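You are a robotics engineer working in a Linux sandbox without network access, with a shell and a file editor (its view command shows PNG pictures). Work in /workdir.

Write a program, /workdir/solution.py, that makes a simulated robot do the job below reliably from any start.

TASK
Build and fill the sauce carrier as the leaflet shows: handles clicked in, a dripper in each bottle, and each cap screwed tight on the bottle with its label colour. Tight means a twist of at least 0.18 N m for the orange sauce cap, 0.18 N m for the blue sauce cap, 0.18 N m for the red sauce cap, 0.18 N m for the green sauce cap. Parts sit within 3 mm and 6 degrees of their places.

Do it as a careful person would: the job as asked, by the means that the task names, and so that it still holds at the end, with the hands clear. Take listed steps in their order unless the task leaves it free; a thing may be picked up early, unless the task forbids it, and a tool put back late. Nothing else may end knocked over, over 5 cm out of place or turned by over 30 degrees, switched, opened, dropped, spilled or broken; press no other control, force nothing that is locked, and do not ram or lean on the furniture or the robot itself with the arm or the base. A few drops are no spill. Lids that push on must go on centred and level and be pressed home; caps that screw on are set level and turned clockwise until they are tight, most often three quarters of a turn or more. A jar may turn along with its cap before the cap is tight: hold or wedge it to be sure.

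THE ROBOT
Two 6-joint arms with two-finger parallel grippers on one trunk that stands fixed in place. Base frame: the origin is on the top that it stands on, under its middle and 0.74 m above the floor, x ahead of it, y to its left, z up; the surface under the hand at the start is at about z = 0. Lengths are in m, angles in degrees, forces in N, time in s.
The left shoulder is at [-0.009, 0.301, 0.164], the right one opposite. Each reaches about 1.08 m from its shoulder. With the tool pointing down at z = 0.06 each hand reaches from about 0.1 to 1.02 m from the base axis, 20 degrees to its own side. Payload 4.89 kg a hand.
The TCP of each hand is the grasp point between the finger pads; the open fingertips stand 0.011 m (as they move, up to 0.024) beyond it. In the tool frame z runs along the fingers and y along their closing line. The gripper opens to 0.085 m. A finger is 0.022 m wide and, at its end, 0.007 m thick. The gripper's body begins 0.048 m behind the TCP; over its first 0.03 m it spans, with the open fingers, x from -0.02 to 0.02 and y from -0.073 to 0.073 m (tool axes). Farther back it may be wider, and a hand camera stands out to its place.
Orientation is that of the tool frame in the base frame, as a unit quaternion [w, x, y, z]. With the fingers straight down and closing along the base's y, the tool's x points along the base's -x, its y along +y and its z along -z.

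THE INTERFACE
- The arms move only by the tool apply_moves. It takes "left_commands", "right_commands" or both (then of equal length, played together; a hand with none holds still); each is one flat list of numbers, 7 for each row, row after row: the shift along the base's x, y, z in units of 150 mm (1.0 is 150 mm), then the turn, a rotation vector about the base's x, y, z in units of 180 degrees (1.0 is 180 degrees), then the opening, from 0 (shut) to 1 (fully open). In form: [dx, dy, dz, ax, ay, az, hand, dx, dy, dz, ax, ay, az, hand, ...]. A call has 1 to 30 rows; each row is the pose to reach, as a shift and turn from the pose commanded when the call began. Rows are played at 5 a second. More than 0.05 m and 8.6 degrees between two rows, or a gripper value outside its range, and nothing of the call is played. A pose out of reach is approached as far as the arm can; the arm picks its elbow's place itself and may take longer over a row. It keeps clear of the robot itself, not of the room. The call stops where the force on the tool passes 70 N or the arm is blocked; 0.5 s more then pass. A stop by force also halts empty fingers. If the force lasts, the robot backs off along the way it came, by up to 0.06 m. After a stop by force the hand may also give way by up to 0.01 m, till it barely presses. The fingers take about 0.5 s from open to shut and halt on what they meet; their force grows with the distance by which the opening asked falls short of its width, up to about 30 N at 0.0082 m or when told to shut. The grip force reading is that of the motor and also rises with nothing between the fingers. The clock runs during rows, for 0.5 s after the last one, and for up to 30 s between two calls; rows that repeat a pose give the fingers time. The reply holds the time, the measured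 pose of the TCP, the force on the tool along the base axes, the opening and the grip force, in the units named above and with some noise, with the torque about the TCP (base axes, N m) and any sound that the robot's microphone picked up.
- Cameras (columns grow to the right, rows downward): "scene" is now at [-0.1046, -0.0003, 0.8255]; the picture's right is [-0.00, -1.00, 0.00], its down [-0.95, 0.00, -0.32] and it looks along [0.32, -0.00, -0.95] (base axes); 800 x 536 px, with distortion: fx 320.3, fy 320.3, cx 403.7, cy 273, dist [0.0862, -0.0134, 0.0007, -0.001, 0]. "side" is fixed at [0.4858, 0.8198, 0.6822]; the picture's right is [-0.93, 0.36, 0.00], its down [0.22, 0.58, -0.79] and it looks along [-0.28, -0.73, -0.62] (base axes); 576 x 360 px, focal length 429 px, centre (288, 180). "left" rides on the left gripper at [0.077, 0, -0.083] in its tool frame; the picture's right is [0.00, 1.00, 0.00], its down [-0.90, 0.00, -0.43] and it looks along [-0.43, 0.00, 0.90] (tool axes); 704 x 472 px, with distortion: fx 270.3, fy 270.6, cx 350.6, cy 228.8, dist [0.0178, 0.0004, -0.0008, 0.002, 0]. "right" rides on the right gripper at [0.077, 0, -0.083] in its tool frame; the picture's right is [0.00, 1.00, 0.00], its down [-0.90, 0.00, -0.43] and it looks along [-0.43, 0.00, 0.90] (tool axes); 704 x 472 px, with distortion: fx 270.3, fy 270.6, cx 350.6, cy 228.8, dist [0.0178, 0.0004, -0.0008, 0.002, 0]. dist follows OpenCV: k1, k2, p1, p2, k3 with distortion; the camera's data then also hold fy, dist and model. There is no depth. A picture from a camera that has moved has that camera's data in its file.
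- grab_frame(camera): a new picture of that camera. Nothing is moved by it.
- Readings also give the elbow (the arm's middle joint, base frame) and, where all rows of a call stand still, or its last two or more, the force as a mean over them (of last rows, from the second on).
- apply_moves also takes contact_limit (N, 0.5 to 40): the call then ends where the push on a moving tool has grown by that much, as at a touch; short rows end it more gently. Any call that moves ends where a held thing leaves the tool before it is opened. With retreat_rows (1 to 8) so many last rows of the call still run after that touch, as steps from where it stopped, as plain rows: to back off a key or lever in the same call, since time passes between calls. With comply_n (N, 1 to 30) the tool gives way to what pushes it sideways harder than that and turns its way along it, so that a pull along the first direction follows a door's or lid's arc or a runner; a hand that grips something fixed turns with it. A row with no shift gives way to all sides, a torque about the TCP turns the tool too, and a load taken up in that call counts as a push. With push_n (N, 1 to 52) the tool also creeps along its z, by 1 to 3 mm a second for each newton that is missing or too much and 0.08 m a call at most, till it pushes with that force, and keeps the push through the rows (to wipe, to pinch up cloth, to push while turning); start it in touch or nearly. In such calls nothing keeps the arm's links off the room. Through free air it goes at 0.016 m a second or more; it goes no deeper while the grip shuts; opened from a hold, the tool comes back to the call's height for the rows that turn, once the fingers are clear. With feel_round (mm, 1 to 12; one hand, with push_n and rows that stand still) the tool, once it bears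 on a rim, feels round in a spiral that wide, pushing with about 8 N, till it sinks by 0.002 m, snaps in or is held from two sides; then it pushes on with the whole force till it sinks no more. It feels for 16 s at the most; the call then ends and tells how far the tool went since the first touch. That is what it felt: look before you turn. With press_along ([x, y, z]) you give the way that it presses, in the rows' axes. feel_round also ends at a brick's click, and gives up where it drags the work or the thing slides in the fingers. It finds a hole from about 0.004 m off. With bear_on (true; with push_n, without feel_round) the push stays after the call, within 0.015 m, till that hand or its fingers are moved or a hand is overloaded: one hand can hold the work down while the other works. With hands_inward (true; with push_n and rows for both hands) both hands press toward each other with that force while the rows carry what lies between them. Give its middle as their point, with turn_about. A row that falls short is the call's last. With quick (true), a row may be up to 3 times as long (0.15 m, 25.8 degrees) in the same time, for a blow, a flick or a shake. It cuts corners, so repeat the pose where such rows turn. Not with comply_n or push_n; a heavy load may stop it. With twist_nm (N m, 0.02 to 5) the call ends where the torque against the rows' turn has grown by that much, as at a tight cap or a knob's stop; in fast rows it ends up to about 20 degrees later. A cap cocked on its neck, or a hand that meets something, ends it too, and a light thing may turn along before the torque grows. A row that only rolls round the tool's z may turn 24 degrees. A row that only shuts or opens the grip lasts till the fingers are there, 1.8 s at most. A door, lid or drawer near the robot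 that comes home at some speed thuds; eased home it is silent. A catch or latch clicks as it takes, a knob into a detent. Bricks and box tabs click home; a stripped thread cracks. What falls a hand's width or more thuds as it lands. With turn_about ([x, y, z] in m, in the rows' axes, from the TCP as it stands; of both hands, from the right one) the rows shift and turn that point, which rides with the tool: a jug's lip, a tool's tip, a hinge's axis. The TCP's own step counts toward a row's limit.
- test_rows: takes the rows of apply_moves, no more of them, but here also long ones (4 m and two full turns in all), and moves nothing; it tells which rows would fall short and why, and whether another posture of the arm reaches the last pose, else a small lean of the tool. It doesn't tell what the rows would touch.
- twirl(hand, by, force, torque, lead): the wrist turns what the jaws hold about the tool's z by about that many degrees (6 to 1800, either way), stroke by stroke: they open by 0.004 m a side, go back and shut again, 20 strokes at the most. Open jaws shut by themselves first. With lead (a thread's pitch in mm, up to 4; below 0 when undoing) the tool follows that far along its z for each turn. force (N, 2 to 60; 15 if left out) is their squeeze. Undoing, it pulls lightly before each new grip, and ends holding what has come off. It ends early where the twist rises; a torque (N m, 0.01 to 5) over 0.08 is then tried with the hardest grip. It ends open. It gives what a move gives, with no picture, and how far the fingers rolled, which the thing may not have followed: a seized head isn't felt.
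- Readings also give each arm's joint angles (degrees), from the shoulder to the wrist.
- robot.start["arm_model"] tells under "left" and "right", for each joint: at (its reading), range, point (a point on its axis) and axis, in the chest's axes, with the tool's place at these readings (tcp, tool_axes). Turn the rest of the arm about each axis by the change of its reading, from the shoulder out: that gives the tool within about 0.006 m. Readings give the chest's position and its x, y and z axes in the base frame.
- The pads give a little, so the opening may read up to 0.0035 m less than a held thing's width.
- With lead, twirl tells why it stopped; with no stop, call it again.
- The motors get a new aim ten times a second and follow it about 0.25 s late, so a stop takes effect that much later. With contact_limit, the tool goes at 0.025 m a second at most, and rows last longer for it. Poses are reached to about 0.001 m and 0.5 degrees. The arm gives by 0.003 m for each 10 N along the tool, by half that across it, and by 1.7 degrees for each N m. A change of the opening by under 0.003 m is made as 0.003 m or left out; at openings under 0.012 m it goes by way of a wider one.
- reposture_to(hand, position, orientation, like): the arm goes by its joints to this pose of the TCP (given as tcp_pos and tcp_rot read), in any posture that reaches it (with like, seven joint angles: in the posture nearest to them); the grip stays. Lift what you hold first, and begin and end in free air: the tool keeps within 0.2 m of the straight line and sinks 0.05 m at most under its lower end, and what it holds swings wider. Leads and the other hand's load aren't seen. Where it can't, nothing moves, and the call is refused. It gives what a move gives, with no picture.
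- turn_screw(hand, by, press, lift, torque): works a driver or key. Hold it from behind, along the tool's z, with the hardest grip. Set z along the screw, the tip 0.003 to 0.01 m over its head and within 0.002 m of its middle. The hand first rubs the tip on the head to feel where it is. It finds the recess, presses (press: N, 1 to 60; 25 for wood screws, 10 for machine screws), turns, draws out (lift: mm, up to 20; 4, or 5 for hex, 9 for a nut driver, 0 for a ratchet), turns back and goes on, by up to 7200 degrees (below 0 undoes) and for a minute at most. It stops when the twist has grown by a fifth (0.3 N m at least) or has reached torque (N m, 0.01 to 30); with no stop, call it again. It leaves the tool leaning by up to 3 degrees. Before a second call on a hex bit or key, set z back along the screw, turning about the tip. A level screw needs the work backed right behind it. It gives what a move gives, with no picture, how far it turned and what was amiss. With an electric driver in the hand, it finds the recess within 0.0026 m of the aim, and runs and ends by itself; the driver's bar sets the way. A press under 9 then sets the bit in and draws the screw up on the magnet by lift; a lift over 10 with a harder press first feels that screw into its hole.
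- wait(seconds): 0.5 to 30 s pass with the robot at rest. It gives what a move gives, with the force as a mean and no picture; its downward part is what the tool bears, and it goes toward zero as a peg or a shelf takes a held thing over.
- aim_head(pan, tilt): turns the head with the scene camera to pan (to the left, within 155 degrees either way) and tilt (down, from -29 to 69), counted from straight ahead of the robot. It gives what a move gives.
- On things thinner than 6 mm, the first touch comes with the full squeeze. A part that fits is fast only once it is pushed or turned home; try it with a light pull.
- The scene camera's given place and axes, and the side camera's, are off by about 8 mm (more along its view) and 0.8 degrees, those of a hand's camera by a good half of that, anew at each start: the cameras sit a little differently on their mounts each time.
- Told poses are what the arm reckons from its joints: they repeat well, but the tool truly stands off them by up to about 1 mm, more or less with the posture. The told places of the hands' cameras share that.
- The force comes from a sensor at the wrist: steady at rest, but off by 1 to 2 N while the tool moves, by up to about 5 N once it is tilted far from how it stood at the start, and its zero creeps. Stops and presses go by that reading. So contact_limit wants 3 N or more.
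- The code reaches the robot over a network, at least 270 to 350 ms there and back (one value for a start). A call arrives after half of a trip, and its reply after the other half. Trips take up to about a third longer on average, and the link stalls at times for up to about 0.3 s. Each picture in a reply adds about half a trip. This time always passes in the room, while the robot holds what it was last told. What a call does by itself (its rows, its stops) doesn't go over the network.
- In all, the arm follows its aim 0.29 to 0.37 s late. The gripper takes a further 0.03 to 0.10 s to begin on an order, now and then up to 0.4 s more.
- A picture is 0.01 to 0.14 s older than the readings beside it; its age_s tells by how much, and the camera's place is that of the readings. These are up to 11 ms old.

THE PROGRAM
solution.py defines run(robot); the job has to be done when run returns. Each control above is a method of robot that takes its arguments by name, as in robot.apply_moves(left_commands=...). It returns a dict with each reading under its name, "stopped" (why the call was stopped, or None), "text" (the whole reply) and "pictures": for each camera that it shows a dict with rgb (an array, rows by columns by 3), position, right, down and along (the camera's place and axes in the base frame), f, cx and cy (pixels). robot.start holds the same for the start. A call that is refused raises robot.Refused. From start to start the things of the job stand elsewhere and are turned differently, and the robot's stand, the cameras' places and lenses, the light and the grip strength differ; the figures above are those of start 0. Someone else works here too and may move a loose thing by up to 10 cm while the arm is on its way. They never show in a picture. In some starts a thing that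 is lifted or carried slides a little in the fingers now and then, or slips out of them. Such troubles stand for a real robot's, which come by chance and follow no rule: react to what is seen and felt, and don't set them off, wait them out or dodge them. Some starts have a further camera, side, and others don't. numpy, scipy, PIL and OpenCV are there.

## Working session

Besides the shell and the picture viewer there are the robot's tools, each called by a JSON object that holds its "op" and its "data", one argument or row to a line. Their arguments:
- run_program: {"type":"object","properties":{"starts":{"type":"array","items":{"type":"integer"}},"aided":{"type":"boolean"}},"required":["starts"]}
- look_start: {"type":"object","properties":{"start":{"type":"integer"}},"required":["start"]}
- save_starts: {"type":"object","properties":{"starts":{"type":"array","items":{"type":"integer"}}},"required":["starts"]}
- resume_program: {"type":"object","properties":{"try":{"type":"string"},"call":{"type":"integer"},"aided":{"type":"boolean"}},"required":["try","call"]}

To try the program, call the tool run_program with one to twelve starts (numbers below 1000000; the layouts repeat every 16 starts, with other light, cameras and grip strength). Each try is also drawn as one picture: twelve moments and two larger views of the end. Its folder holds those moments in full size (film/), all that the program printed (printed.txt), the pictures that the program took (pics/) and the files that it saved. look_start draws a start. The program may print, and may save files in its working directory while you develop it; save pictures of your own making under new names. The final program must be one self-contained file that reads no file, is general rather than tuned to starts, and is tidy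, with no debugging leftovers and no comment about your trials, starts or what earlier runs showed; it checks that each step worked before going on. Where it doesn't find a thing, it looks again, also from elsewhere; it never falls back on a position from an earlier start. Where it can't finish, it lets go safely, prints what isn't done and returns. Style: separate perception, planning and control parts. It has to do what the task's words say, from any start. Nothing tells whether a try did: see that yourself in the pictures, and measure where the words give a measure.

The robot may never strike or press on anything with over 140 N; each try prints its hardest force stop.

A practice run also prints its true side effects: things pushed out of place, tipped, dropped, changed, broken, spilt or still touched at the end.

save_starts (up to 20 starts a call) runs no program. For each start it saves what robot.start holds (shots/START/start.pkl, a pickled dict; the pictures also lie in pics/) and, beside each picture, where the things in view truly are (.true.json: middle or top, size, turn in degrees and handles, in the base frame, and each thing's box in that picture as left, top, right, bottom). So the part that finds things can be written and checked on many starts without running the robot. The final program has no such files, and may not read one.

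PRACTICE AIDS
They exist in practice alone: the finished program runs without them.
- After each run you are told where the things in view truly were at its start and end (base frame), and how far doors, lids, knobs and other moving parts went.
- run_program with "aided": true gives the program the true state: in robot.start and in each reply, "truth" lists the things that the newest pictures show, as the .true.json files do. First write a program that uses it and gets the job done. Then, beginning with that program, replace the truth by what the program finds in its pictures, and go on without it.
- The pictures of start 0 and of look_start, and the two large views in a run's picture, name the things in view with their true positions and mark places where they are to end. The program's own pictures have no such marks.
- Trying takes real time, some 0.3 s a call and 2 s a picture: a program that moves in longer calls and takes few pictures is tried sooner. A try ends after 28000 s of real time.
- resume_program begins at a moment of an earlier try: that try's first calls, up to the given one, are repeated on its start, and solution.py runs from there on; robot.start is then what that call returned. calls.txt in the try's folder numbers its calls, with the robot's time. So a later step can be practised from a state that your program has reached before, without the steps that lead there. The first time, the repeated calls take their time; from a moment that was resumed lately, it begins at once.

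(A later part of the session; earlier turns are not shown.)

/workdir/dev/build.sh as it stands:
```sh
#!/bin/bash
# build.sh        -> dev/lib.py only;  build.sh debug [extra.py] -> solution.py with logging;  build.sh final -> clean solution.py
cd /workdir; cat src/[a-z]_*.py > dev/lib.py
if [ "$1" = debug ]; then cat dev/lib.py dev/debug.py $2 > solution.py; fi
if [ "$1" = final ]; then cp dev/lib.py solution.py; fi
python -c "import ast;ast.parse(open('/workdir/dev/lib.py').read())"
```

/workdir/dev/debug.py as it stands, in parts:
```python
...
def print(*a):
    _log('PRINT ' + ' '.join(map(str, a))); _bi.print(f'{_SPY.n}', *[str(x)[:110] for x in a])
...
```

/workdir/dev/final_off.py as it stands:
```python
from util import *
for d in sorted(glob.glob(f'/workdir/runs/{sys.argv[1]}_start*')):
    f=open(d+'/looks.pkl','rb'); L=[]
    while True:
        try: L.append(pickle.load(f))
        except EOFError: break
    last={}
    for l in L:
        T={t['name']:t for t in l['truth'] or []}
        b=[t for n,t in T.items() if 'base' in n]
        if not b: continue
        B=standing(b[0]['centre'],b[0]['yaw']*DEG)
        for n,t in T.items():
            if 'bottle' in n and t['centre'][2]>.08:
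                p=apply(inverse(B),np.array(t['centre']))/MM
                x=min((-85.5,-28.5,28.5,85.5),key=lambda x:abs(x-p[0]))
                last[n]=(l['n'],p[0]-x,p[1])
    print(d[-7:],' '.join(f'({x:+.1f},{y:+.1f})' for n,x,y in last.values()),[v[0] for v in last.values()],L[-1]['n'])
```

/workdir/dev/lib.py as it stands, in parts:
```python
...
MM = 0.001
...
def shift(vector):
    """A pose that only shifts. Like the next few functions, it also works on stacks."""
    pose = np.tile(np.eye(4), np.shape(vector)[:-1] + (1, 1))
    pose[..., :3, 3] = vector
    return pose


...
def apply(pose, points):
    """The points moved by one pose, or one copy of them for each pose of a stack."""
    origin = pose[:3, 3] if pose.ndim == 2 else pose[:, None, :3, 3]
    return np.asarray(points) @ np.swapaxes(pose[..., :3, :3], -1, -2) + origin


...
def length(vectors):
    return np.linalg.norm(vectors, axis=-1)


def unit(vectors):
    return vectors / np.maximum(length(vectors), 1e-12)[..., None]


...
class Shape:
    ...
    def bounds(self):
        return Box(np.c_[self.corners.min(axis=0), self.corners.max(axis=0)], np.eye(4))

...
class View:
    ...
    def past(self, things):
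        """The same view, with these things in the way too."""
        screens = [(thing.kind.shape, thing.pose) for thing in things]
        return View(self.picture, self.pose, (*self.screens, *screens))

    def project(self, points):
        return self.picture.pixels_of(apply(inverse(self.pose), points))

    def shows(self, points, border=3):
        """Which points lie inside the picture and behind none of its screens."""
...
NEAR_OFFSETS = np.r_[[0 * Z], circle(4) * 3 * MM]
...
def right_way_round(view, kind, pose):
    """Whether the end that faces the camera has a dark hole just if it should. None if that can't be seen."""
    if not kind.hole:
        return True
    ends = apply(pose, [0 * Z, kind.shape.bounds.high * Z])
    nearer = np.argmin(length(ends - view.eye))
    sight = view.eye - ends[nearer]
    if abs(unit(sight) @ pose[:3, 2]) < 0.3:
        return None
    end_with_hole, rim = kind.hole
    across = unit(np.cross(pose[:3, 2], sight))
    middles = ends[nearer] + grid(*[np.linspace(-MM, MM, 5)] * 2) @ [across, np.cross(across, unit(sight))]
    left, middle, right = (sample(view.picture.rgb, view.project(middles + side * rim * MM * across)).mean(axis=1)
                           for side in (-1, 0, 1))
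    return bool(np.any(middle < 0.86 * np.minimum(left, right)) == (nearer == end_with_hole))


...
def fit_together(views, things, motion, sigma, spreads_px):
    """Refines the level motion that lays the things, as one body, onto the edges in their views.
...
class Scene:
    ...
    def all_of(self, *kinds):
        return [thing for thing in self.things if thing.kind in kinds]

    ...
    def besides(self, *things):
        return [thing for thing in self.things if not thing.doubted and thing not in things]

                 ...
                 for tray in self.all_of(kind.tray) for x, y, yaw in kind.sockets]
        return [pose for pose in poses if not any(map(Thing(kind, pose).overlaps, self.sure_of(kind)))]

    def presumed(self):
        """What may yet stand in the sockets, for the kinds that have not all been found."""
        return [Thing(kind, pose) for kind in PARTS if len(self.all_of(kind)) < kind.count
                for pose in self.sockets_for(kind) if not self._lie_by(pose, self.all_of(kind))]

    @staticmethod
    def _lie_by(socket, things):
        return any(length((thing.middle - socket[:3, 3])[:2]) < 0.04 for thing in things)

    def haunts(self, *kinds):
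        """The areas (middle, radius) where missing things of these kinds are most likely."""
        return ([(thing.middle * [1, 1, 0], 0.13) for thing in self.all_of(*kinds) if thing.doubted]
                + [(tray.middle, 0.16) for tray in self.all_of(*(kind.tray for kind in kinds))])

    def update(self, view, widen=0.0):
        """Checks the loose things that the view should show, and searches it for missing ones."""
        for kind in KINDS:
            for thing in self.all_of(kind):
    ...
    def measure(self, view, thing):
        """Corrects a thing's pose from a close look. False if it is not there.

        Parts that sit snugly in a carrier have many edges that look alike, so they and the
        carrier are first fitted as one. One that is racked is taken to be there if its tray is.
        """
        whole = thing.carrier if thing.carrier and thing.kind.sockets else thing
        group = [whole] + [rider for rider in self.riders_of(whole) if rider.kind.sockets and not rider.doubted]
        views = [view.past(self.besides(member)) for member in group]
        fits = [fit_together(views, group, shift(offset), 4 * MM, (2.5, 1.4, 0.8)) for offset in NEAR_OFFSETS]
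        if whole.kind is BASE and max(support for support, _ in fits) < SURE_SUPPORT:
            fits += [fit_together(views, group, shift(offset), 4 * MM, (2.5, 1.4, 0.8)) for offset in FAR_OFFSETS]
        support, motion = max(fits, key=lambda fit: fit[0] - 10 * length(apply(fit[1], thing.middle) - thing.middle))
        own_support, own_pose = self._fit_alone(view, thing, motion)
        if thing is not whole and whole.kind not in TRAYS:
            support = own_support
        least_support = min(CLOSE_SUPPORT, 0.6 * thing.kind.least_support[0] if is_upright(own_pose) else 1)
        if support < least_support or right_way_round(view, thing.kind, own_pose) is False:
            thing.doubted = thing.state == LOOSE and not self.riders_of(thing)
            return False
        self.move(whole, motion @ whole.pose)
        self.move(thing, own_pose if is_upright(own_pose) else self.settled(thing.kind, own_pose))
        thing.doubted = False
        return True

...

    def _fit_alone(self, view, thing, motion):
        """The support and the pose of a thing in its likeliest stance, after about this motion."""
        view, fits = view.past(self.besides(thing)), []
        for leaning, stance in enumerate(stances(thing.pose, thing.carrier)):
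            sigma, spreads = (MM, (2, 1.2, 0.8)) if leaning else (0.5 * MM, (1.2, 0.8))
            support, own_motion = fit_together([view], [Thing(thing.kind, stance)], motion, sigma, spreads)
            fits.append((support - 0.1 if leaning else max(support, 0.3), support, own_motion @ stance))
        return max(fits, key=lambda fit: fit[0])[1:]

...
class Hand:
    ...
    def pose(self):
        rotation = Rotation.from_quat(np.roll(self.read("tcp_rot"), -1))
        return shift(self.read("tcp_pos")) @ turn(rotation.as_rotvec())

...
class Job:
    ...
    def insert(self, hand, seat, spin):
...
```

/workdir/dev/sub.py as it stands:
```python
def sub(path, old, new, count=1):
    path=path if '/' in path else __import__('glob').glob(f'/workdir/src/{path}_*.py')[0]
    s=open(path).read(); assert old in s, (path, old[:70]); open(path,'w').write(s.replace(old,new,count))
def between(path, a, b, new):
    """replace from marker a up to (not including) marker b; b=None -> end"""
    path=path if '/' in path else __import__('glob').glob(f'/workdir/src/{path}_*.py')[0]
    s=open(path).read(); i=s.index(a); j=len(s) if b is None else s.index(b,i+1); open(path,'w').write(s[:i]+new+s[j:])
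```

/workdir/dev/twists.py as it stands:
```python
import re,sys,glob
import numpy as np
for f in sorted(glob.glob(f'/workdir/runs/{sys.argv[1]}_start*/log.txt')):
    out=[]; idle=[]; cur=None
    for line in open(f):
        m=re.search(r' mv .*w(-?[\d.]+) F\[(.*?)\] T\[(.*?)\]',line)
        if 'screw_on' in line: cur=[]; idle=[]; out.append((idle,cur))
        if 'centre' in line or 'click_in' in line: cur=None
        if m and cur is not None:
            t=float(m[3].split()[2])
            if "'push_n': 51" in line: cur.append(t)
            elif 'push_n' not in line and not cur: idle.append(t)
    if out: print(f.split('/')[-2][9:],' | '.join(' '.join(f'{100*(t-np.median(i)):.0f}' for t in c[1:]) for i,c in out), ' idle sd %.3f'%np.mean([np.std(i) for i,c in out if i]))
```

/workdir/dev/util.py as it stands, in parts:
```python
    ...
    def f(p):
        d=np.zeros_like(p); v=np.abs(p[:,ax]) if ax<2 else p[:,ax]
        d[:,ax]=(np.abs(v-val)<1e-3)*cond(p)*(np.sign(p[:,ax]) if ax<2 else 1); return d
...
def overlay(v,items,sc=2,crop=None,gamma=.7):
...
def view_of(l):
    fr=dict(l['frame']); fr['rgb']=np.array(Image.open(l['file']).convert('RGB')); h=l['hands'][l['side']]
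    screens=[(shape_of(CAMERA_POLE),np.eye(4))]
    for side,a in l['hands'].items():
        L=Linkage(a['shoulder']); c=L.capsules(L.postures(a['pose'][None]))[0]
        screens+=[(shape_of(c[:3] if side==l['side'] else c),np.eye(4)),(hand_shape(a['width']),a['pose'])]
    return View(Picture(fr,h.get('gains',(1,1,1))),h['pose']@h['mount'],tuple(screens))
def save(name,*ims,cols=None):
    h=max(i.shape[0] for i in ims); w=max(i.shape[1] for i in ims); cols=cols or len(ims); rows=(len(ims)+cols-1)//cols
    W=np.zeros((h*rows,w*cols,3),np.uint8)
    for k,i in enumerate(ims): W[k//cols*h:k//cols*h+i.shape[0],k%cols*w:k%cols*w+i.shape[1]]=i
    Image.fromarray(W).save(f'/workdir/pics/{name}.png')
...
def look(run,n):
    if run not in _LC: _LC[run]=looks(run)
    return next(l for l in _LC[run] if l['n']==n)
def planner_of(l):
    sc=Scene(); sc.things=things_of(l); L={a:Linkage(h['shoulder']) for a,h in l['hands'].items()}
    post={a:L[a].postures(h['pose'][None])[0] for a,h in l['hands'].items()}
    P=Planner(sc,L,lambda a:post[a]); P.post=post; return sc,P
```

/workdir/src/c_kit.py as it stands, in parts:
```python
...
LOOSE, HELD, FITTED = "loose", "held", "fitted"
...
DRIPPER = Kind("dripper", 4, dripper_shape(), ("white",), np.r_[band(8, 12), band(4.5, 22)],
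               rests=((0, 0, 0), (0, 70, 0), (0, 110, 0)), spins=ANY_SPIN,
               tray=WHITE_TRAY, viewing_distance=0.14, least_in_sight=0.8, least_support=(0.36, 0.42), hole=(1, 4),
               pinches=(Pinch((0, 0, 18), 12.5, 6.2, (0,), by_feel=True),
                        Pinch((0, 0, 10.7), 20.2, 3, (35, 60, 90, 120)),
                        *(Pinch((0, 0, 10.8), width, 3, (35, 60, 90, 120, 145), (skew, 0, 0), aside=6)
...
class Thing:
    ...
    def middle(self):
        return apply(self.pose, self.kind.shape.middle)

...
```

```bash
cd /workdir && grep -n "hole\|DRIPPER" src/c_kit.py src/g_plans.py | head -30; cat > dev/t_260.py <<'E'
from util import *
ims=[]
for n in (355,361,413,417,423,429,435,443):
    l=look('045_start260',n); v=view_of(l); sc,P=planner_of(l)
    d=[t for t in sc.all_of(DRIPPER) if t.state==LOOSE][0]
    views=[v.past(sc.besides(d))]
    fits=[fit_together(views,[d],shift(o),4*MM,(2.5,1.4,.8)) for o in NEAR_OFFSETS]
    sup,mo=max(fits,key=lambda f:f[0]); os_,op=sc._fit_alone(v,d,mo)
    ends=apply(op,[0*Z,DRIPPER.shape.bounds.high*Z]); near=np.argmin(length(ends-v.eye))
    print(n,sup,os_,right_way_round(v,DRIPPER,op),near,unit(v.eye-ends[near])@op[:3,2],length(v.eye-ends[near]))
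    c=v.project(d.middle[None])[0].astype(int); cr=(c[0]-45,c[1]-45,c[0]+45,c[1]+45)
    if n in (355,361,413,417): ims+= [overlay(v,[],3,cr,1),overlay(v,[(DRIPPER.shape,op)],3,cr,1)]
save('a',*ims,cols=4)
E
cd dev && python -u t_260.py
```

```text
src/c_kit.py:22:    for hole in grid((-128.4, 128.4), (-28.1, 28.1), [0]):
src/c_kit.py:23:        shape.rings([(72, 3.5)], shift(hole * MM))
src/c_kit.py:112:    of that on edges. Where its ends are alike in outline, `hole` tells which has a dark hole (0 below,
src/c_kit.py:129:    hole: tuple = ()
src/c_kit.py:199:DRIPPER = Kind("dripper", 4, dripper_shape(), ("white",), np.r_[band(8, 12), band(4.5, 22)],
src/c_kit.py:201:               tray=WHITE_TRAY, viewing_distance=0.14, least_in_sight=0.8, least_support=(0.36, 0.42), hole=(1, 4),
src/c_kit.py:213:PARTS = (BOTTLE, CAP, HANDLE, SLAT, DIVIDER, DRIPPER)
src/g_plans.py:43:                 [Seat(DRIPPER, (x, 0, 145), 9, 6, sauce=sauce) for sauce, x in CELLS],
355 0.6206889064390242 0.6200472304475416 False 1 0.7525905689126121 0.1816604521148373
361 0.6164127242603368 0.6222787517493884 False 1 0.7540984663653982 0.1831117325954962
413 0.6249012227625774 0.6252470066500886 False 1 0.7553011452932483 0.18302827952944742
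417 0.63561562024619 0.6349645378891176 False 1 0.7563701246006147 0.1833663710404457
423 0.6347768181056354 0.6331365366343878 False 1 0.7551962721139508 0.18262367587317693
429 0.6267093425167997 0.6236220566336016 False 1 0.7494670095451927 0.18302548285836334
435 0.6111614276365396 0.610020595810513 False 1 0.7527936548839752 0.18298896975026846
443 0.6188712118806744 0.6191874351289739 False 1 0.7516793104653957 0.18250465675334623
```

View /workdir/pics/a.png

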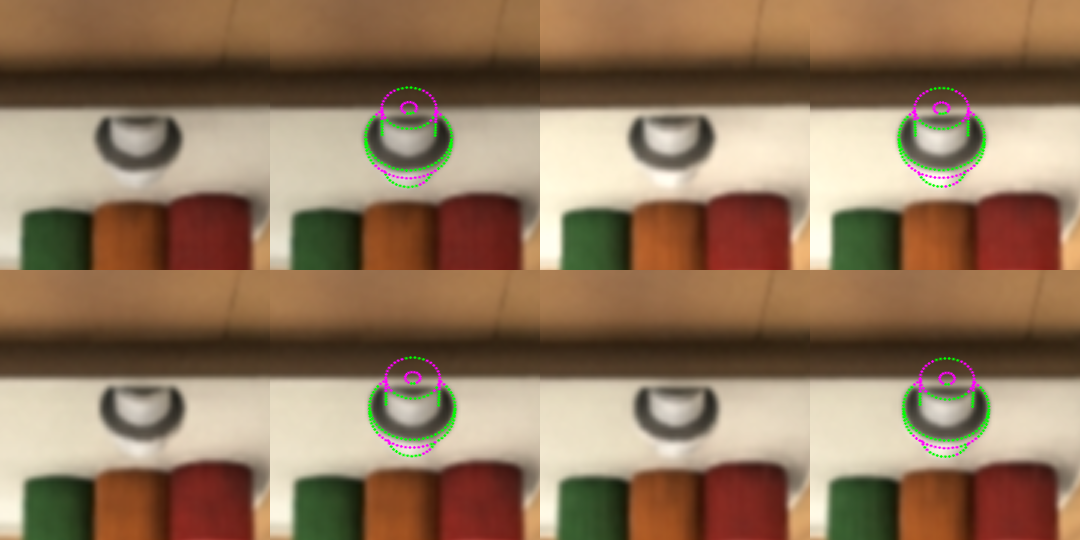

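```bash
cd /workdir && cat > /tmp/e1.py <<'E'
import sys; sys.path.insert(0,'/workdir/dev')
from sub import *
sub('e','''    if abs(unit(sight) @ pose[:3, 2]) < 0.3:
        return None
''','''    if abs(unit(sight) @ pose[:3, 2]) < 0.3 or not view.shows(ends[nearer] - np.outer([0, 1.5 * MM], Z)).all():
        return None
''')
sub('e','''right_way_round(view, thing.kind, own_pose) is False:''','''right_way_round(views[group.index(thing)], thing.kind, own_pose) is False:''') if False else None
E
python /tmp/e1.py; dev/build.sh; cat > dev/t_260.py <<'E'
from util import *
for n in (355,361,413,417,423,429,435,443):
    l=look('045_start260',n); v=view_of(l); sc,P=planner_of(l)
    d=[t for t in sc.all_of(DRIPPER) if t.state==LOOSE][0]
    views=[v.past(sc.besides(d))]
    fits=[fit_together(views,[d],shift(o),4*MM,(2.5,1.4,.8)) for o in NEAR_OFFSETS]
    sup,mo=max(fits,key=lambda f:f[0]); os_,op=sc._fit_alone(v,d,mo)
    ends=apply(op,[0*Z,DRIPPER.shape.bounds.high*Z]); near=np.argmin(length(ends-v.eye))
    print(n,sup,right_way_round(views[0],DRIPPER,op),ends[near]*1000,views[0].shows(ends[near]+np.outer(np.arange(-3,6),Z)*MM).astype(int))
E
cd dev && python -u t_260.py; grep -n "def hides" -A22 ../src/b_geometry.py; grep -n "def tray_shape" -A25 ../src/c_kit.py; grep -n "TRAY" ../src/c_kit.py
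```

```text
355 0.6206889064390242 None [ 390.74 -169.8     9.59] [0 0 0 0 0 0 1 1 1]
361 0.6164127242603368 None [ 390.64 -170.64    9.59] [0 0 0 0 0 0 1 1 1]
413 0.6249012227625774 None [ 390.46 -169.45    9.59] [0 0 0 0 0 0 1 1 1]
417 0.63561562024619 None [ 390.59 -170.49    9.59] [0 0 0 0 0 0 1 1 1]
423 0.6347768181056354 None [ 390.38 -170.17    9.59] [0 0 0 0 0 0 1 1 1]
429 0.6267093425167997 None [ 390.71 -169.73    9.59] [0 0 0 0 0 0 1 1 1]
435 0.6111614276365396 None [ 390.38 -169.6     9.59] [0 0 0 0 0 0 1 1 1]
443 0.6188712118806744 None [ 390.67 -169.34    9.59] [0 0 0 0 0 0 1 1 1]
103:    def hides(self, eye, points, margin):
104-        """Which points lie behind the body, grown by the margin, as seen from the eye."""
105-        start = self.normals @ eye - self.offsets - margin
106-        rate = (points - eye) @ self.normals.T
107-        rate[np.abs(rate) < 1e-12] = 1e-12
108-        crossing = -start / rate
109-        enter = np.where(rate < 0, crossing, 0).max(axis=-1)
110-        leave = np.where(rate > 0, crossing, 1).min(axis=-1)
111-        return np.maximum(enter, 0) < np.minimum(leave, 1)
112-
113-
114-class Box(Solid):
115-    def __init__(self, spans, frame):
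116-        self.low, self.high = np.sort(spans, axis=1).T
117-        super().__init__(np.r_[np.eye(3), -np.eye(3)], np.r_[self.high, -self.low], grid(*spans), frame)
118-
119-    def beyond(self, local):
120-        return np.maximum(self.low - local, local - self.high)
121-
122-
123-class Cone(Solid):
124-    def __init__(self, z0, r0, z1, r1, frame, sides=24):
125-        self.heights, self.radii, self.frame = (z0, z1), (r0, r1), frame
--
253:    def hides(self, eye, points, margin):
254-        if not self.solids:
255-            return np.zeros(len(points), bool)
256-        hidden = self.bounds.hides(eye, points, margin)
257-        if hidden.any():
258-            hidden[hidden] = np.any([solid.hides(eye, points[hidden], margin)
259-                                     for solid in self.solids], axis=0)
260-        return hidden
261-
262-    def outline(self, eye):
263-        """Points and tangents of the edges and silhouettes in sight of the eye."""
264-        points, tangents = [self.points], [self.tangents]
265-        for cone in self.cones:
266-            for start, end in cone.silhouettes(eye):
267-                points.append(self._along(start, end))
268-                tangents.append(np.tile(unit(end - start), (len(points[-1]), 1)))
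269-        points, tangents = np.vstack(points), np.vstack(tangents)
270-        seen = ~self.hides(eye, points, -0.1 * MM)
271-        return points[seen], tangents[seen]
65:def tray_shape(half_x, half_y, racks=()):
66-    shape = Shape(5).boxes(racks)
67-    floor = [[(-half_x, half_x), (-half_y, half_y), (0, 4)]]
68-    rims = mirrored([[(half_x - 4, half_x), (-half_y, half_y), (4, 12)]], 0)
69-    rims += mirrored([[(-half_x, half_x), (half_y - 4, half_y), (4, 12)]], 1)
70-    for x, y in (half_x, half_y), (-half_x, -half_y):
71-        shape.lines([(x, -0.88 * y, 12), (x, 0.88 * y, 12)])
72-        shape.lines([(-0.9 * x, y, 12), (0.9 * x, y, 12)])
73-    return shape.boxes(floor + rims, creases=False)
74-
75-
76-def leaflet_shape():
77-    """The room that the leaning leaflet takes, with its origin in the middle of its lower edge."""
78-    return Shape().boxes([[(0, 10), (-225, 225), (0, 305)]], turn(Y * 30 * DEG), creases=False)
79-
80-
81-@dataclass(frozen=True)
82-class Pinch:
83-    """A way to hold a part, in millimetres and degrees.
84-
85-    The pads meet the part `width` apart, on either side of `point`, and the fingertips reach `bite`
86-    beyond that point. The hand comes from above and closes along the part's y, unless it is `turned`
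87-    from there. It may lean about its closing line by any of the `leans`, and stand `aside` along its x.
88-    With `by_feel`, the fingertips first come to rest on a shoulder of the part, or on the ground beside it.
89-    """
90-    point: tuple
157:TRAY_FLOOR = 4 * MM
163:BLUE_TRAY = Kind("blue tray", 1, tray_shape(147.5, 133, RACKS), ("slate",),
165:WHITE_TRAY = Kind("white tray", 1, tray_shape(149, 120.5), ("white",),
173:            rests=((0, 0, 0), (90, 0, 0)), tray=BLUE_TRAY, sockets=((62, 0, 90), (120, 0, 90)),
179:               rests=((0, 0, 0), (90, 0, 0)), tray=BLUE_TRAY,
187:              rests=((0, 0, 0), (0, 86, 0)), tray=BLUE_TRAY, sockets=((-80, -60, 0), (-80, 60, 0)),
201:               tray=WHITE_TRAY, viewing_distance=0.14, least_in_sight=0.8, least_support=(0.36, 0.42), hole=(1, 4),
210:TRAYS = (BLUE_TRAY, WHITE_TRAY)
212:FIXTURES = TRAYS + (BASE,)
```

```bash
cd /workdir && cat > /tmp/e1.py <<'E'
import sys; sys.path.insert(0,'/workdir/dev')
from sub import *
sub('e','''        own_support, own_pose = self._fit_alone(view, thing, motion)
''','''        own_view = view.past(self.besides(thing))
        own_support, own_pose = self._fit_alone(own_view, thing, motion)
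''')
sub('e','right_way_round(view, thing.kind, own_pose) is False:','right_way_round(own_view, thing.kind, own_pose) is False:')
sub('e','''    def _fit_alone(self, view, thing, motion):
        """The support and the pose of a thing in its likeliest stance, after about this motion."""
        view, fits = view.past(self.besides(thing)), []
''','''    @staticmethod
    def _fit_alone(view, thing, motion):
        """The support and the pose of a thing in its likeliest stance, after about this motion."""
        fits = []
''')
E
python /tmp/e1.py; dev/build.sh; python dev/lint.py; cat dev/resume.sh; for s in 262 268 272 266; do echo == $s; grep -n "PRINT" runs/045_start$s/log.txt | cut -c1-150; done; python dev/final_off.py 045; python dev/twists.py 045
```

```text
2689 lines
#!/bin/bash
# resume.sh RUN_startS N [extra.py]: build solution.py that restores the state stored at look N
cd /workdir; python - "$1" "$2" <<'P'
import pickle,sys
f=open(f'/workdir/runs/{sys.argv[1]}/looks.pkl','rb')
while True:
    l=pickle.load(f)
    if l['n']==int(sys.argv[2]): break
l.pop('truth'); l.pop('frame')
open('/tmp/_res.py','w').write(f"_RESUME = _pk.loads({pickle.dumps(l)!r})\n")
P
cat $3 /dev/null >> /tmp/_res.py; dev/build.sh debug /tmp/_res.py
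== 262
334:207 459 PRINT Setback: the left arm has no free way.
963:595 1312 PRINT Setback: the fingers did not close on the cap.
1190:738 1602 PRINT The carrier is built and filled.
== 268
32:23 65 PRINT Setback: the left arm does not see the base where it was.
61:38 138 PRINT Setback: the right arm fell short of its aim.
75:43 174 PRINT Setback: the right arm does not see the base where it was.
245:147 435 PRINT Setback: the divider slipped out of the fingers.
1175:740 1690 PRINT The carrier is built and filled.
== 272
210:125 352 PRINT Setback: the divider slipped out of the fingers.
231:138 371 PRINT Setback: the divider slipped out of the fingers.
633:391 864 PRINT Setback: the fingers did not close on the dripper.
1307:820 1770 PRINT The carrier is built and filled.
== 266
1242:781 1784 PRINT The carrier is built and filled.
tart260 (+0.4,-0.6) (+0.7,+0.1) (+1.5,+0.0) (+2.2,+2.1) [443, 443, 443, 443] 443
tart261 (+0.7,-1.1) (-0.3,+0.2) (-0.6,-0.5) (-0.1,-0.8) [647, 647, 647, 647] 647
tart262 (+0.1,+0.8) (-0.3,+0.2) (+0.6,-1.1) (-0.1,-0.8) [727, 727, 727, 727] 727
tart263 (-0.5,-1.0) (-0.5,-2.0) (-0.5,-1.0) (-1.5,-1.0) [720, 720, 720, 720] 720
tart264 (-0.2,-0.5) (-0.6,-0.6) (-0.2,-0.1) (-0.5,+1.2) [649, 649, 649, 649] 649
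tart265 (+0.4,-0.0) (-0.4,+0.0) (-0.3,+0.1) (-0.7,+0.0) [722, 722, 722, 722] 722
tart266 (+0.6,+0.6) (+0.3,+1.0) (-0.6,-0.0) (+0.3,-0.3) [768, 768, 768, 768] 768
tart267 (-0.5,-0.5) (-0.5,+0.5) (-0.5,+0.5) (-0.5,+0.5) [693, 693, 693, 693] 693
tart268 (+1.4,-1.1) (+0.5,-0.0) (-0.5,+0.0) (-0.4,+0.0) [729, 729, 729, 729] 729
tart269 (+0.1,-1.0) (-0.6,-0.5) (-1.3,-0.0) (-0.4,-1.2) [661, 661, 661, 661] 661
tart272 (-0.2,+0.5) (-1.2,-0.1) (+0.6,-0.6) (-0.5,+0.2) [808, 808, 808, 808] 808
tart275 (-0.1,-1.1) (+0.2,-1.1) (-0.4,-0.9) (-1.0,+0.2) [677, 677, 677, 677] 677
261 24 26 | 24 26 | 22 24 | 18 16 22 22 22 28  idle sd 0.013
262 28 25 | 19 24 25 | 22 23 25 22 26 | 22 25 24  idle sd 0.007
263 19 24 24 19 20 24 23 21 | 23 28 27 | 19 23 22 21 23 26 28 | 25 26  idle sd 0.015
264 26 25 | 23 29 | 22 26 29 | 27 26  idle sd 0.010
265 22 28 21 21 21 27 | 20 20 20 18 19 23 27 22 | 23 13 13 21 17 17 18 16 | 19 21 21 20 26 28  idle sd 0.008
266 25 24 | 27 26 | 20 27 25 | 18 25 26 22 22 26  idle sd 0.013
267 26 23 30 | 19 27 25 | 26 26 | 20 24 24  idle sd 0.013
268 19 26 25 | 23 24 22 29 24 22 22 29 | 24 24 | 21 20 27 31  idle sd 0.010
269 25 24 | 23 24 24 16 31 27 | 25 23 25 | 21 23 22 25 34  idle sd 0.009
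272 20 20 26 24 | 22 28 | 22 25 32 | 23 25 27 18 27  idle sd 0.013
275 22 23 | 19 24 21 25 | 18 23 23 28 23 25 | 21 27 18 19 18 27  idle sd 0.010
```

```bash
cd /workdir && cat src/g_plans.py
```

```text
# ======================================================================================
# Planning: the steps, and which hand does them how
# ======================================================================================

STAND_OFF = 0.07
LIFT = 0.06
HOVER = 0.022
CAP_GRIP = 0.006
ROLLING_STROKE, PUSHING_STROKES, RUN_UP = 0.04, (0.015, 0.045, 0.07), 0.015
SEARCH_ROUNDS = [np.r_[[0 * Z], circle(count) * radius * MM] for count, radius in ((4, 0.8), (6, 1.4), (8, 2.2))]
WIDE_BERTH, USUAL_BERTH, TIGHT_BERTH = 0.015, 0.012, 0.005  # between a shoulder's housing and things


@dataclass(frozen=True)
class Seat:
    """Where the leaflet puts a part in the base's frame (mm, degrees).

    The part slides in by `depth`. Once it is within `slack` of its place, it is past all edges.
    """
    kind: Kind
    place: tuple
    depth: float
    slack: float
    yaw: float = 0.0
    sauce: str = ""

    def __str__(self):
        return f"{self.sauce} {self.kind.name}".strip()

    def pose_on(self, base_pose):
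        return base_pose @ standing(np.array(self.place) * MM, self.yaw * DEG)

    def takes(self, thing):
        return thing.kind is self.kind and thing.state == LOOSE and thing.sauce in ("", self.sauce)


CELLS = tuple(zip(SAUCES, (-85.5, -28.5, 28.5, 85.5)))
LEAFLET_STEPS = ([Seat(SLAT, (0, y, 12), 60, 12) for y in (-30.65, 30.65)],
                 [Seat(DIVIDER, (x, 0, 12), 55, 14, yaw=90) for x in (0, -57, 57)],
                 [Seat(BOTTLE, (x, 0, 12), 60, 14, sauce=sauce) for sauce, x in CELLS],
                 [Seat(DRIPPER, (x, 0, 145), 9, 6, sauce=sauce) for sauce, x in CELLS],
                 [Seat(CAP, (x, 0, 146), 21, 5, sauce=sauce) for sauce, x in CELLS],
                 [Seat(HANDLE, (x, 0, 53), 19, 8) for x in (-128.4, 128.4)])
SEATS = [seat for step in LEAFLET_STEPS for seat in step]


def either_way(*amounts):
    return sorted({sign * amount for amount in amounts for sign in (1, -1)})


@lru_cache(maxsize=None)
def grips_of(kind):
    """The pinch of each grip, and the tool's poses in the part's frame by grip and spin."""
    pinches, grips = [], []
    for pinch in kind.pinches:
        frame = shift(np.array(pinch.point) * MM) @ turn(np.array(pinch.turned) * DEG) @ TOOL_DOWN
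        reach = pinch.bite * MM - fingertip(pinch.width * MM)
        for lean, aside in itertools.product(either_way(*pinch.leans), either_way(pinch.aside)):
            grip = frame @ turn(Y * lean * DEG) @ shift(X * aside * MM + Z * reach)
            pinches.append(pinch)
            grips.append(turn(np.outer(kind.spins, Z * DEG)) @ grip)
    return pinches, np.array(grips)


def trial_poses(kind, goal, tool_pose, offsets):
    """Where to try a part whose goal is a little unsure. A slat swings about the end that the camera sees."""
    if kind is not SLAT:
        return shift(offsets) @ goal
    seen_end = np.sign(goal[:3, 0] @ tool_pose[:3, 0]) * kind.shape.bounds.high[0]
    offsets = offsets * [1, 1.7, 0]
    return goal @ standing(offsets, -offsets[:, 1] / seen_end)


@dataclass
class Transfer:
    """One hand takes a part by `grip` and brings it to `goal @ spin`. The other may take it `onward` from there."""
    side: str
    pinch: Pinch
    grip: np.ndarray
    goal: np.ndarray
    spin: np.ndarray
    cost: float
    onward: "Transfer" = None


class Planner:
    """Chooses hands, grips, viewpoints and ways.

    `posture_of(side)` tells where an arm is now. It shuns the postures in which an arm was `hindered`.
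    """

    def __init__(self, scene, linkages, posture_of, housing_berth=USUAL_BERTH):
        self.scene, self.linkages, self.posture_of, self.housing_berth = scene, linkages, posture_of, housing_berth
        self.hindered = {side: [] for side in SIDES}

    def room(self, side, other_parked=True):
        """The room for one arm, with the other arm parked or where it is now."""
        other = OTHER[side]
        posture = (self.parking(other) if other_parked else self.posture_of(other))[None]
        hand = apply(self.linkages[other].poses(posture)[0], HAND_CAPSULES[:, :6].reshape(-1, 3))
        slim_pole = CAMERA_POLE - np.r_[np.zeros(6), Room.robot_berth / 2]
        capsules = np.r_[slim_pole, self.linkages[other].capsules(posture)[0],
                         np.c_[hand.reshape(-1, 6), HAND_CAPSULES[:, 6]]]
        room = Room(self.linkages[side], self.obstacles(), capsules, self.wall)
        for leaflet in self.scene.all_of(LEAFLET):
            room.strip = leaflet.middle[1] + np.array([-0.8, 0.8])
        return room

    @property
    def wall(self):
        """The x of the wall that the leaflet leans on; a nearer one till that is known."""
        return next((leaflet.corners[:, 0].max() + 0.03 for leaflet in self.scene.all_of(LEAFLET)), 0.6)

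    def obstacles(self, part=None):
        """The things that are in the way; to a part that has fallen over, also those that are only presumed."""
        things = [thing for thing in self.scene.things if thing.state != HELD and thing is not part]
        return things + (self.scene.presumed() if part and not is_upright(part.pose) else [])

    def from_shoulders(self, points):
        return np.min([length(points[..., :2] - linkage.shoulder[:2]) for linkage in self.linkages.values()], axis=0)

    def in_order(self, seats, base):
        """The seats, with those last whose parts would stand in the way of a shoulder's housing."""
        return sorted(seats, key=lambda seat: self.from_shoulders(seat.pose_on(base.pose)[:3, 3])
                      < Linkage.HOUSING_SWEEP + 0.035)

    def free_headings(self, side):
        room = Room(self.linkages[side], self.obstacles(), CAMERA_POLE, self.wall)
        return room.free_headings(self.posture_of(side), self.housing_berth)

    def route(self, side, goal, width, load, other_load):
        """The postures through which an arm gets to a goal, past the other arm and its load; else None."""
        room = self.room(side, other_parked=False)
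        room.things += [other_load] if other_load else []
        return room.route(self.posture_of(side), goal, self.free_headings(side), width, load)

    def parking(self, side):
        """The posture in which an arm is least in the other's way."""
        heading = np.clip(self.linkages[side].outward * 150 * DEG, *self.free_headings(side))
        return np.array([heading, 0.36, CRUISE, 0, 0, 0])

    def station_costs(self, side, poses, lines):
        """The cost of working at each tool pose, and the postures there; infinite where it can't.

        Each of the `lines` is (things, opening, function): the function gives poses that the
        tool must be able to pass too.
        """
        linkage, (low, high) = self.linkages[side], self.free_headings(side)
        postures, gaps = linkage.postures(poses), np.full(len(poses), 0.012)
        room = self.room(side)
        for room.things, opening, passes in lines:
            for share in 0, 1, 0.3, 0.6:
                alive = gaps > MM
                if alive.any():
                    passed = linkage.postures(passes(poses[alive], share))
                    same_turn = np.abs(passed - postures[alive]).max(axis=1) < 1
                    usable = same_turn & (low <= passed[:, 0]) & (passed[:, 0] <= high)
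                    gaps[alive] = np.minimum(gaps[alive], room.clearance(passed, opening)) * usable
        tilts = np.arccos(np.clip(-poses[:, 2, 2], -1, 1))
        risks = sum(np.exp(-length((postures - other) * TRAVEL_WEIGHTS) / 0.5) for other in self.hindered[side])
        risks += 3 * np.maximum(linkage.overreach(postures) + 7 * DEG, 0)
        return np.where(gaps > MM, 1.5 * tilts + 30 * (0.012 - gaps) + risks, np.inf), postures

    def holds(self, side, kind, pose, rise, things, fitting):
        """The costs and postures, by grip and spin, of holding a part at this pose."""
        pinches, grips = grips_of(kind)
        costs, postures = np.full(grips.shape[:2], np.inf), np.zeros(grips.shape[:2] + (6,))
        level = np.abs((pose @ grips)[..., 2, 1]) < (0.4 if kind in PLATES else 0.22)
        for rank, pinch in list(enumerate(kind.pinches))[not is_upright(pose):1 if fitting else None]:
            chosen = np.array([[other is pinch] for other in pinches]) & level
            if chosen.any():
                costs[chosen], postures[chosen] = self.station_costs(side, pose @ grips[chosen], [
                    (things + [Thing(kind, pose)], pinch.opening,
                     lambda poses, share: backed_off(poses, share * STAND_OFF)),
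                    (things, pinch.width * MM, lambda poses, share: raised(poses, share * rise))])
                costs[chosen] += 0.3 * rank
        return costs, postures

    def _best_transfer(self, kind, picks, places, goal):
        pinches, grips = grips_of(kind)
        options = []
        for side in picks.keys() & places.keys():
            (pick_costs, starts), (place_costs, ends) = picks[side], places[side]
            travel = (length((starts - self.posture_of(side)) * TRAVEL_WEIGHTS)[:, :, None]
                      + length((starts[:, :, None] - ends[:, None]) * TRAVEL_WEIGHTS))
            costs = pick_costs[:, :, None] + 1.2 * place_costs[:, None] + 0.12 * travel
            grip, first, last = np.unravel_index(np.argmin(costs), costs.shape)
            options.append(Transfer(side, pinches[grip], grips[grip, first], goal,
                                    grips[grip, last] @ inverse(grips[grip, first]), costs.min()))
        return min((option for option in options if option.cost < np.inf), key=lambda o: o.cost, default=None)

    def _able_hands(self, kind, pose, rise, things, fitting=False):
        holds = {side: self.holds(side, kind, pose, rise, things, fitting) for side in SIDES}
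        return {side: hold for side, hold in holds.items() if hold[0].min() < np.inf}

    def transfer(self, thing, goal, rise):
        """How to bring a part to its goal, or to a place from where that can be done; else None.

        A lying plate is stood up by passing it from one hand to the other.
        """
        kind, things = thing.kind, self.obstacles(thing)
        picks = self._able_hands(kind, thing.pose, LIFT, things)
        places = self._able_hands(kind, goal, rise, things, fitting=True) if picks else {}
        direct = self._best_transfer(kind, picks, places, goal)
        if direct or not places:
            return direct
        near = (thing.middle + goal[:3, 3]) / 2
        if kind not in PLATES or is_upright(thing.pose):
            return self._first_leg(kind, things, picks, [places], kind.resting_poses, near)
        offers = []
        for meeting, offer, onward in itertools.islice(self._meetings(kind, things, places, goal), 6):
            first_leg = self._best_transfer(kind, picks, offer, meeting)
            if first_leg:
                return replace(first_leg, onward=onward)
            offers.append(offer)
        return self._first_leg(kind, things, picks, offers, kind.resting_poses[1:], near)

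    def _first_leg(self, kind, things, picks, places, rests, near):
        """The transfer to a spot from where one of the places can be reached; else None.

        On that spot the part may have to be set down in each of the rests in turn, the last one first.
        """
        onward = [(spot, list(places)) for spot in self.free_spots(kind, things, near)]
        for rest in rests:
            for spot, ends in onward:
                stops = []
                for pose in self.roomy_poses(kind, things, spot, rest) if ends else ():
                    stop = self._able_hands(kind, pose, LIFT, things)
                    if any(self._best_transfer(kind, stop, end, None) for end in ends):
                        first_leg = self._best_transfer(kind, picks, stop, pose)
                        if first_leg:
                            return first_leg
                        stops.append(stop)
                ends[:] = stops
        return None

    def _meetings(self, kind, things, places, goal):
        """Yields poses in the air where one hand can take a plate from the other and bring it to its goal.

        With each come the holds open to the giving hand, and the transfer by the taking hand.
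        """
        pinches, grips = grips_of(kind)
        between = np.mean([linkage.shoulder for linkage in self.linkages.values()], axis=0) * Y
        lines = [(things, FULLY_OPEN, lambda poses, share: backed_off(poses, share * STAND_OFF))]

        def holds_at(side, tools):
            costs, postures = self.station_costs(side, tools.reshape(-1, 4, 4), lines)
            return {side: (costs.reshape(grips.shape[:2]), postures.reshape(*grips.shape[:2], 6))}

        for *place, roll in grid((0.33, 0.4), (0, 0.1, -0.1), (0.25, 0.31), (45, -45)):
            giver, taker = SIDES if roll > 0 else SIDES[::-1]
            meeting = shift(between + place) @ turn(X * roll * DEG) @ shift(-kind.shape.middle)
            onward = self._best_transfer(kind, holds_at(taker, meeting @ grips), places, goal)
            if onward:
                offer = holds_at(giver, meeting @ grips)
                costs = offer[giver][0]
                other = self.linkages[taker].spheres(meeting @ onward.grip, onward.pinch.opening)
                for grip, spin in np.argwhere(costs < np.inf):
                    own = self.linkages[giver].spheres(meeting @ grips[grip, spin], pinches[grip].opening)
                    if np.min(cdist(own[:, :3], other[:, :3]) - np.add.outer(own[:, 3], other[:, 3])) < USUAL_BERTH:
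                        costs[grip, spin] = np.inf
                yield meeting, offer, onward

    def gaps_round(self, points, things):
        """How far each point is from these things, the wall and the room that the robot's feet need."""
        feet = np.vstack([CAMERA_POLE] + [np.r_[linkage.shoulder * [1, 1, 0], linkage.shoulder, 0.075]
                                          for linkage in self.linkages.values()])
        return np.min([capsule_gaps(np.c_[points, np.full(len(points), 0.016)][:, None], feet),
                       self.wall - points[:, 0], *(thing.distance(points) for thing in things)], axis=0)

    def roomy_poses(self, kind, things, spot, rest):
        """The poses in which a part can be put on a spot in this rest, with some room all round.

        A handle stands nowhere but in its rack.
        """
        if kind is HANDLE and is_upright(rest):
            yield from self.scene.sockets_for(kind)
            return
        for yaw in np.arange(1 if kind.is_round and is_upright(rest) else 8) * 45 * DEG:
            pose = standing(spot, yaw) @ rest
            points = apply(pose, kind.shape.surface[::3])
            probes = points * [1, 1, 0] + (spot[2] + 5 * MM) * Z + np.resize(0.012 * circle(7), points.shape)
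            if (self.gaps_round(probes, things).min() > 4 * MM
                    and (points[:, 2].max() < 0.08 or self.from_shoulders(spot) > Linkage.HOUSING_SWEEP + 0.035)):
                yield pose

    def free_spots(self, kind, things, near):
        """Some spots on the bare table or a tray with room to stand a part, near and open ones first."""
        sides = [linkage.shoulder[1] for linkage in self.linkages.values()]
        spots = grid(np.arange(0.05, 0.46, 0.05), np.arange(min(sides), max(sides), 0.05), [0])
        spots[:, 2] = self.scene.floor_at(spots)
        for middle, radius in self.scene.haunts(*self.scene.missing(*PARTS)):
            spots = spots[length(spots - middle) > radius]
        hemmed_in = (self.from_shoulders(spots) < 0.25) | (self.gaps_round(spots + 0.06 * Z, things) < 0.055)
        free = (spot for spot in spots[np.argsort(length(spots - near) + 0.15 * hemmed_in)]
                if list(self.roomy_poses(kind, things, spot, kind.resting_poses[0])))
        return itertools.islice(free, 30)

    def turning(self, top):
        """The hand and the range of postures for turning a cap with its top at this point, or None."""
        options = []
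        for side, linkage in self.linkages.items():
            postures = np.repeat(linkage.postures((shift(top + CAP_GRIP * Z) @ TOOL_DOWN)[None]), 35, axis=0)
            postures[:, 5] = np.linspace(165, -165, 35) * DEG
            costs, _ = self.station_costs(side, linkage.poses(postures), [
                (self.obstacles(), CAP_WIDTH + FINGER_PLAY, lambda poses, share: backed_off(poses, share * STAND_OFF))])
            for able, run in itertools.groupby(zip(costs < np.inf, postures), key=lambda pair: pair[0]):
                run = np.array([posture for _, posture in run])
                if able and len(run) > 9:
                    travel = length((run[0] - self.posture_of(side)) * TRAVEL_WEIGHTS)
                    options.append((travel - 0.1 * len(run), side, run))
        return min(options, key=lambda option: option[0])[1:] if options else None

    def pressing(self, part, top, leans=(0, 12), stroke=0 * Z):
        """The hand and tool pose for pressing on a part with shut fingers, at this level pose; else None."""
        poses = np.array([top @ turn(Z * spin) @ TOOL_DOWN @ turn(Y * lean) @ shift(-fingertip(0) * Z)
                          for spin, lean in grid((0, 90, 180, 270), either_way(*leans)) * DEG])
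        lines = [(self.obstacles(part), 0, lambda poses, share: backed_off(poses, share * STAND_OFF)),
                 (self.obstacles(part), 0, lambda poses, share: shift(stroke) @ backed_off(poses, share * STAND_OFF))]
        options = [(cost + 0.12 * length((posture - self.posture_of(side)) * TRAVEL_WEIGHTS), side, pose)
                   for side in SIDES for cost, posture, pose in zip(*self.station_costs(side, poses, lines), poses)]
        cost, side, pose = min(options, key=lambda option: option[0])
        return (side, pose) if cost < np.inf else None

    def drawing_out(self, part):
        """The hand, tool pose and stroke for moving a lying part out of a tight place with shut fingers, or None.

        They push a plate by an edge, and roll or drag other things by their top.
        """
        shape, things = part.kind.shape, self.obstacles(part)
        surface = apply(part.pose, shape.surface)
        shrinkage = np.minimum(0.008 / (shape.bounds.high - shape.bounds.low), 0.6)
        core = apply(part.pose, shape.surface + shrinkage * (shape.middle - shape.surface))
        heading = np.arctan2(part.pose[1, 2], part.pose[0, 2])
        distances, options = PUSHING_STROKES if part.kind in PLATES else [ROLLING_STROKE], []
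        for way, distance in itertools.product(apply(turn(heading * Z), [X, Y, -X, -Y]), distances):
            gaps = np.array([self.gaps_round(core + way * along, things) for along in np.linspace(0.005, distance, 9)])
            if gaps.min() > 0:
                in_reach = bool(self._able_hands(part.kind, shift(way * distance) @ part.pose, LIFT, things))
                options.append((in_reach * (distance - 1) - np.minimum(gaps[-1], 0.1).mean(), way, distance))
        for _, way, distance in sorted(options, key=lambda option: option[0]):
            if part.kind in PLATES:
                edge = surface[surface @ way < np.min(surface @ way) + 4 * MM].mean(axis=0)
                spot, leans, stroke = edge - RUN_UP * way, (0,), (distance + RUN_UP - 0.007) * way
            else:
                crest = surface[np.argmax(surface[:, 2] - 0.1 * length(surface - part.middle))]
                spot, leans, stroke = crest, (0, 15, 30), distance * way
            plan = self.pressing(part, standing(spot, heading), leans, stroke)
            if plan:
                return *plan, stroke
        return None

    def can_finish_on(self, base_pose):
        """Whether the caps and handles, which need the most room, can be fitted with the base about here."""
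        return all(self._with_filled_base(shift(error) @ base_pose).can_finish() for error in circle(3) * 5 * MM)

    def _with_filled_base(self, base_pose):
        """A planner for the time when the bottles stand in the base, and both arms face it."""
        scene = Scene()
        scene.things = [thing for thing in self.scene.sure_of(LEAFLET, HANDLE, *TRAYS) if thing.state == LOOSE]
        scene.things += [Thing(BASE, base_pose)]
        scene.things += [Thing(seat.kind, seat.pose_on(base_pose)) for seat in SEATS if seat.kind in (BOTTLE, CAP)]
        facing = {side: linkage.postures((base_pose @ TOOL_DOWN)[None])[0] for side, linkage in self.linkages.items()}
        return Planner(scene, self.linkages, facing.get, WIDE_BERTH)

    def can_finish(self):
        seats, base = LEAFLET_STEPS[-1], self.scene.all_of(BASE)[0]
        return (all(self.turning(cap.top) for cap in self.scene.all_of(CAP))
                and all(self.transfer(handle, seat.pose_on(base.pose), seat.depth * MM + HOVER)
                        for handle in self.scene.all_of(HANDLE) for seat in seats))

    def base_shift(self, base):
        """The smallest slide of the base that brings all its seats within reach, or None."""
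        things = [thing for thing in self.obstacles(base) if thing.state == LOOSE]
        offsets = np.vstack([0 * Z] + [circle(12) * radius * MM for radius in (15, 30, 46, 70, 95)])
        steps = np.array([np.r_[offset, angle * DEG * Z] for offset in offsets for angle in range(-56, 57, 14)])
        picks = self._able_hands(BASE, base.pose, 0, self.obstacles(base))
        sizes = (length(steps[:, :3]) / 0.05) ** 4 + (steps[:, 5] / (30 * DEG)) ** 4
        for step in steps[np.argsort(sizes)] if picks else ():
            way = np.array([nudged(base.pose, step * share) for share in (1, 0.7, 0.4)])
            swept = apply(way, BASE.shape.points[::5])
            if all(thing.distance(swept).min() > 6 * MM for thing in things) and self.can_finish_on(way[0]):
                slide = self._best_transfer(BASE, picks, self._able_hands(BASE, way[0], 0, things), way[0])
                if slide and slide.spin[0, 0] > 0:
                    return slide
        return None

    def viewpoints(self, target, nearest, earlier_eyes):
        """The (side, posture) pairs for a look at the target, the best first."""
        poses = np.array([standing(target, yaw) @ turn(Y * tilt) @ backed_off(TOOL_DOWN, distance) for
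                          yaw, tilt, distance in grid(np.arange(12) * 30 * DEG, np.arange(-2, 3) * 18 * DEG,
                                                      nearest + np.array([0, 0.08, 0.15]))])
        poses = poses[poses[:, 2, 3] > 0.92 * nearest]
        eyes = (poses @ NOMINAL_MOUNT)[:, :3, 3]
        spots = target + np.r_[0.02 * circle(3), 0.09 * circle(5)]
        rays = np.linspace(eyes[:, None], spots, 12)[2:-1].transpose(1, 2, 0, 3)
        rays = np.concatenate([rays, 0 * rays[..., :1]], axis=-1)
        novelty = sum(np.exp(-(length(eyes - eye) / 0.09) ** 2) for eye in earlier_eyes)
        options = []
        for side in SIDES:
            room = self.room(side)
            costs, postures = self.station_costs(side, poses, [(room.things, FULLY_OPEN, lambda poses, _: poses)])
            for opening in 0, FULLY_OPEN / 2, FULLY_OPEN:
                costs[room.clearance(postures, opening) < BERTH] = np.inf
            own = self.linkages[side].capsules(postures)[:, :Linkage.ELBOW]
            hidden = np.mean([np.min([capsule_gaps(ray, own), capsule_gaps(ray, room.capsules),
                                      room.gaps_to_things(ray)], axis=0) < 0.005
                              for ray in rays.swapaxes(0, 1)], axis=0)
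            costs = (0.3 * costs + 2 * hidden + novelty + 3 * length(eyes - target)
                     + 0.4 * length((postures - self.posture_of(side)) * TRAVEL_WEIGHTS))
            options += [(cost, side, posture) for cost, posture in zip(costs, postures) if cost < np.inf]
        return [option[1:] for option in sorted(options, key=lambda option: option[0])]

    def next_target(self, kinds, looks):
        """The spot where missing things most likely are, given the (view, target) looks so far."""
        spots = grid(np.arange(-0.15, 0.5, 0.04), np.arange(-0.6, 1.1, 0.04), [0.02])
        known = self.scene.all_of(*FIXTURES)
        anchors = [thing.middle for thing in known] or [np.array([0.3, 0.2, 0])]
        odds = np.exp(-cdist(spots, anchors).min(axis=1) / 0.3)
        sweep = 0.25
        if set(kinds) & set(FIXTURES):
            sweep = 0.14
            odds *= np.exp(-((spots[:, 0] - 0.38) / 0.2) ** 2)
            for thing in self.scene.sure_of(*FIXTURES):
                odds *= np.clip(thing.distance(spots) / 0.12, 0.02, 1)
        for middle, radius in self.scene.haunts(*kinds):
            odds += 20 * np.exp(-(length(spots - middle) / (radius + 0.05)) ** 2)
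        for view, target in looks:
            plain = view.shows(spots) & (length(spots - view.eye) < 0.9 * min(kind.sight for kind in kinds))
            odds *= 1 - 0.9 * plain * np.exp(-(length(spots - target) / sweep) ** 4)
        for thing in self.scene.all_of(*kinds):
            odds += 20 * thing.doubted * np.exp(-(length((spots - thing.middle)[:, :2]) / 0.04) ** 2)
        for _, target in looks:
            odds *= 1 - 0.6 * np.exp(-(length(spots - target) / 0.08) ** 2)
        return spots[np.argmax(odds)]
```

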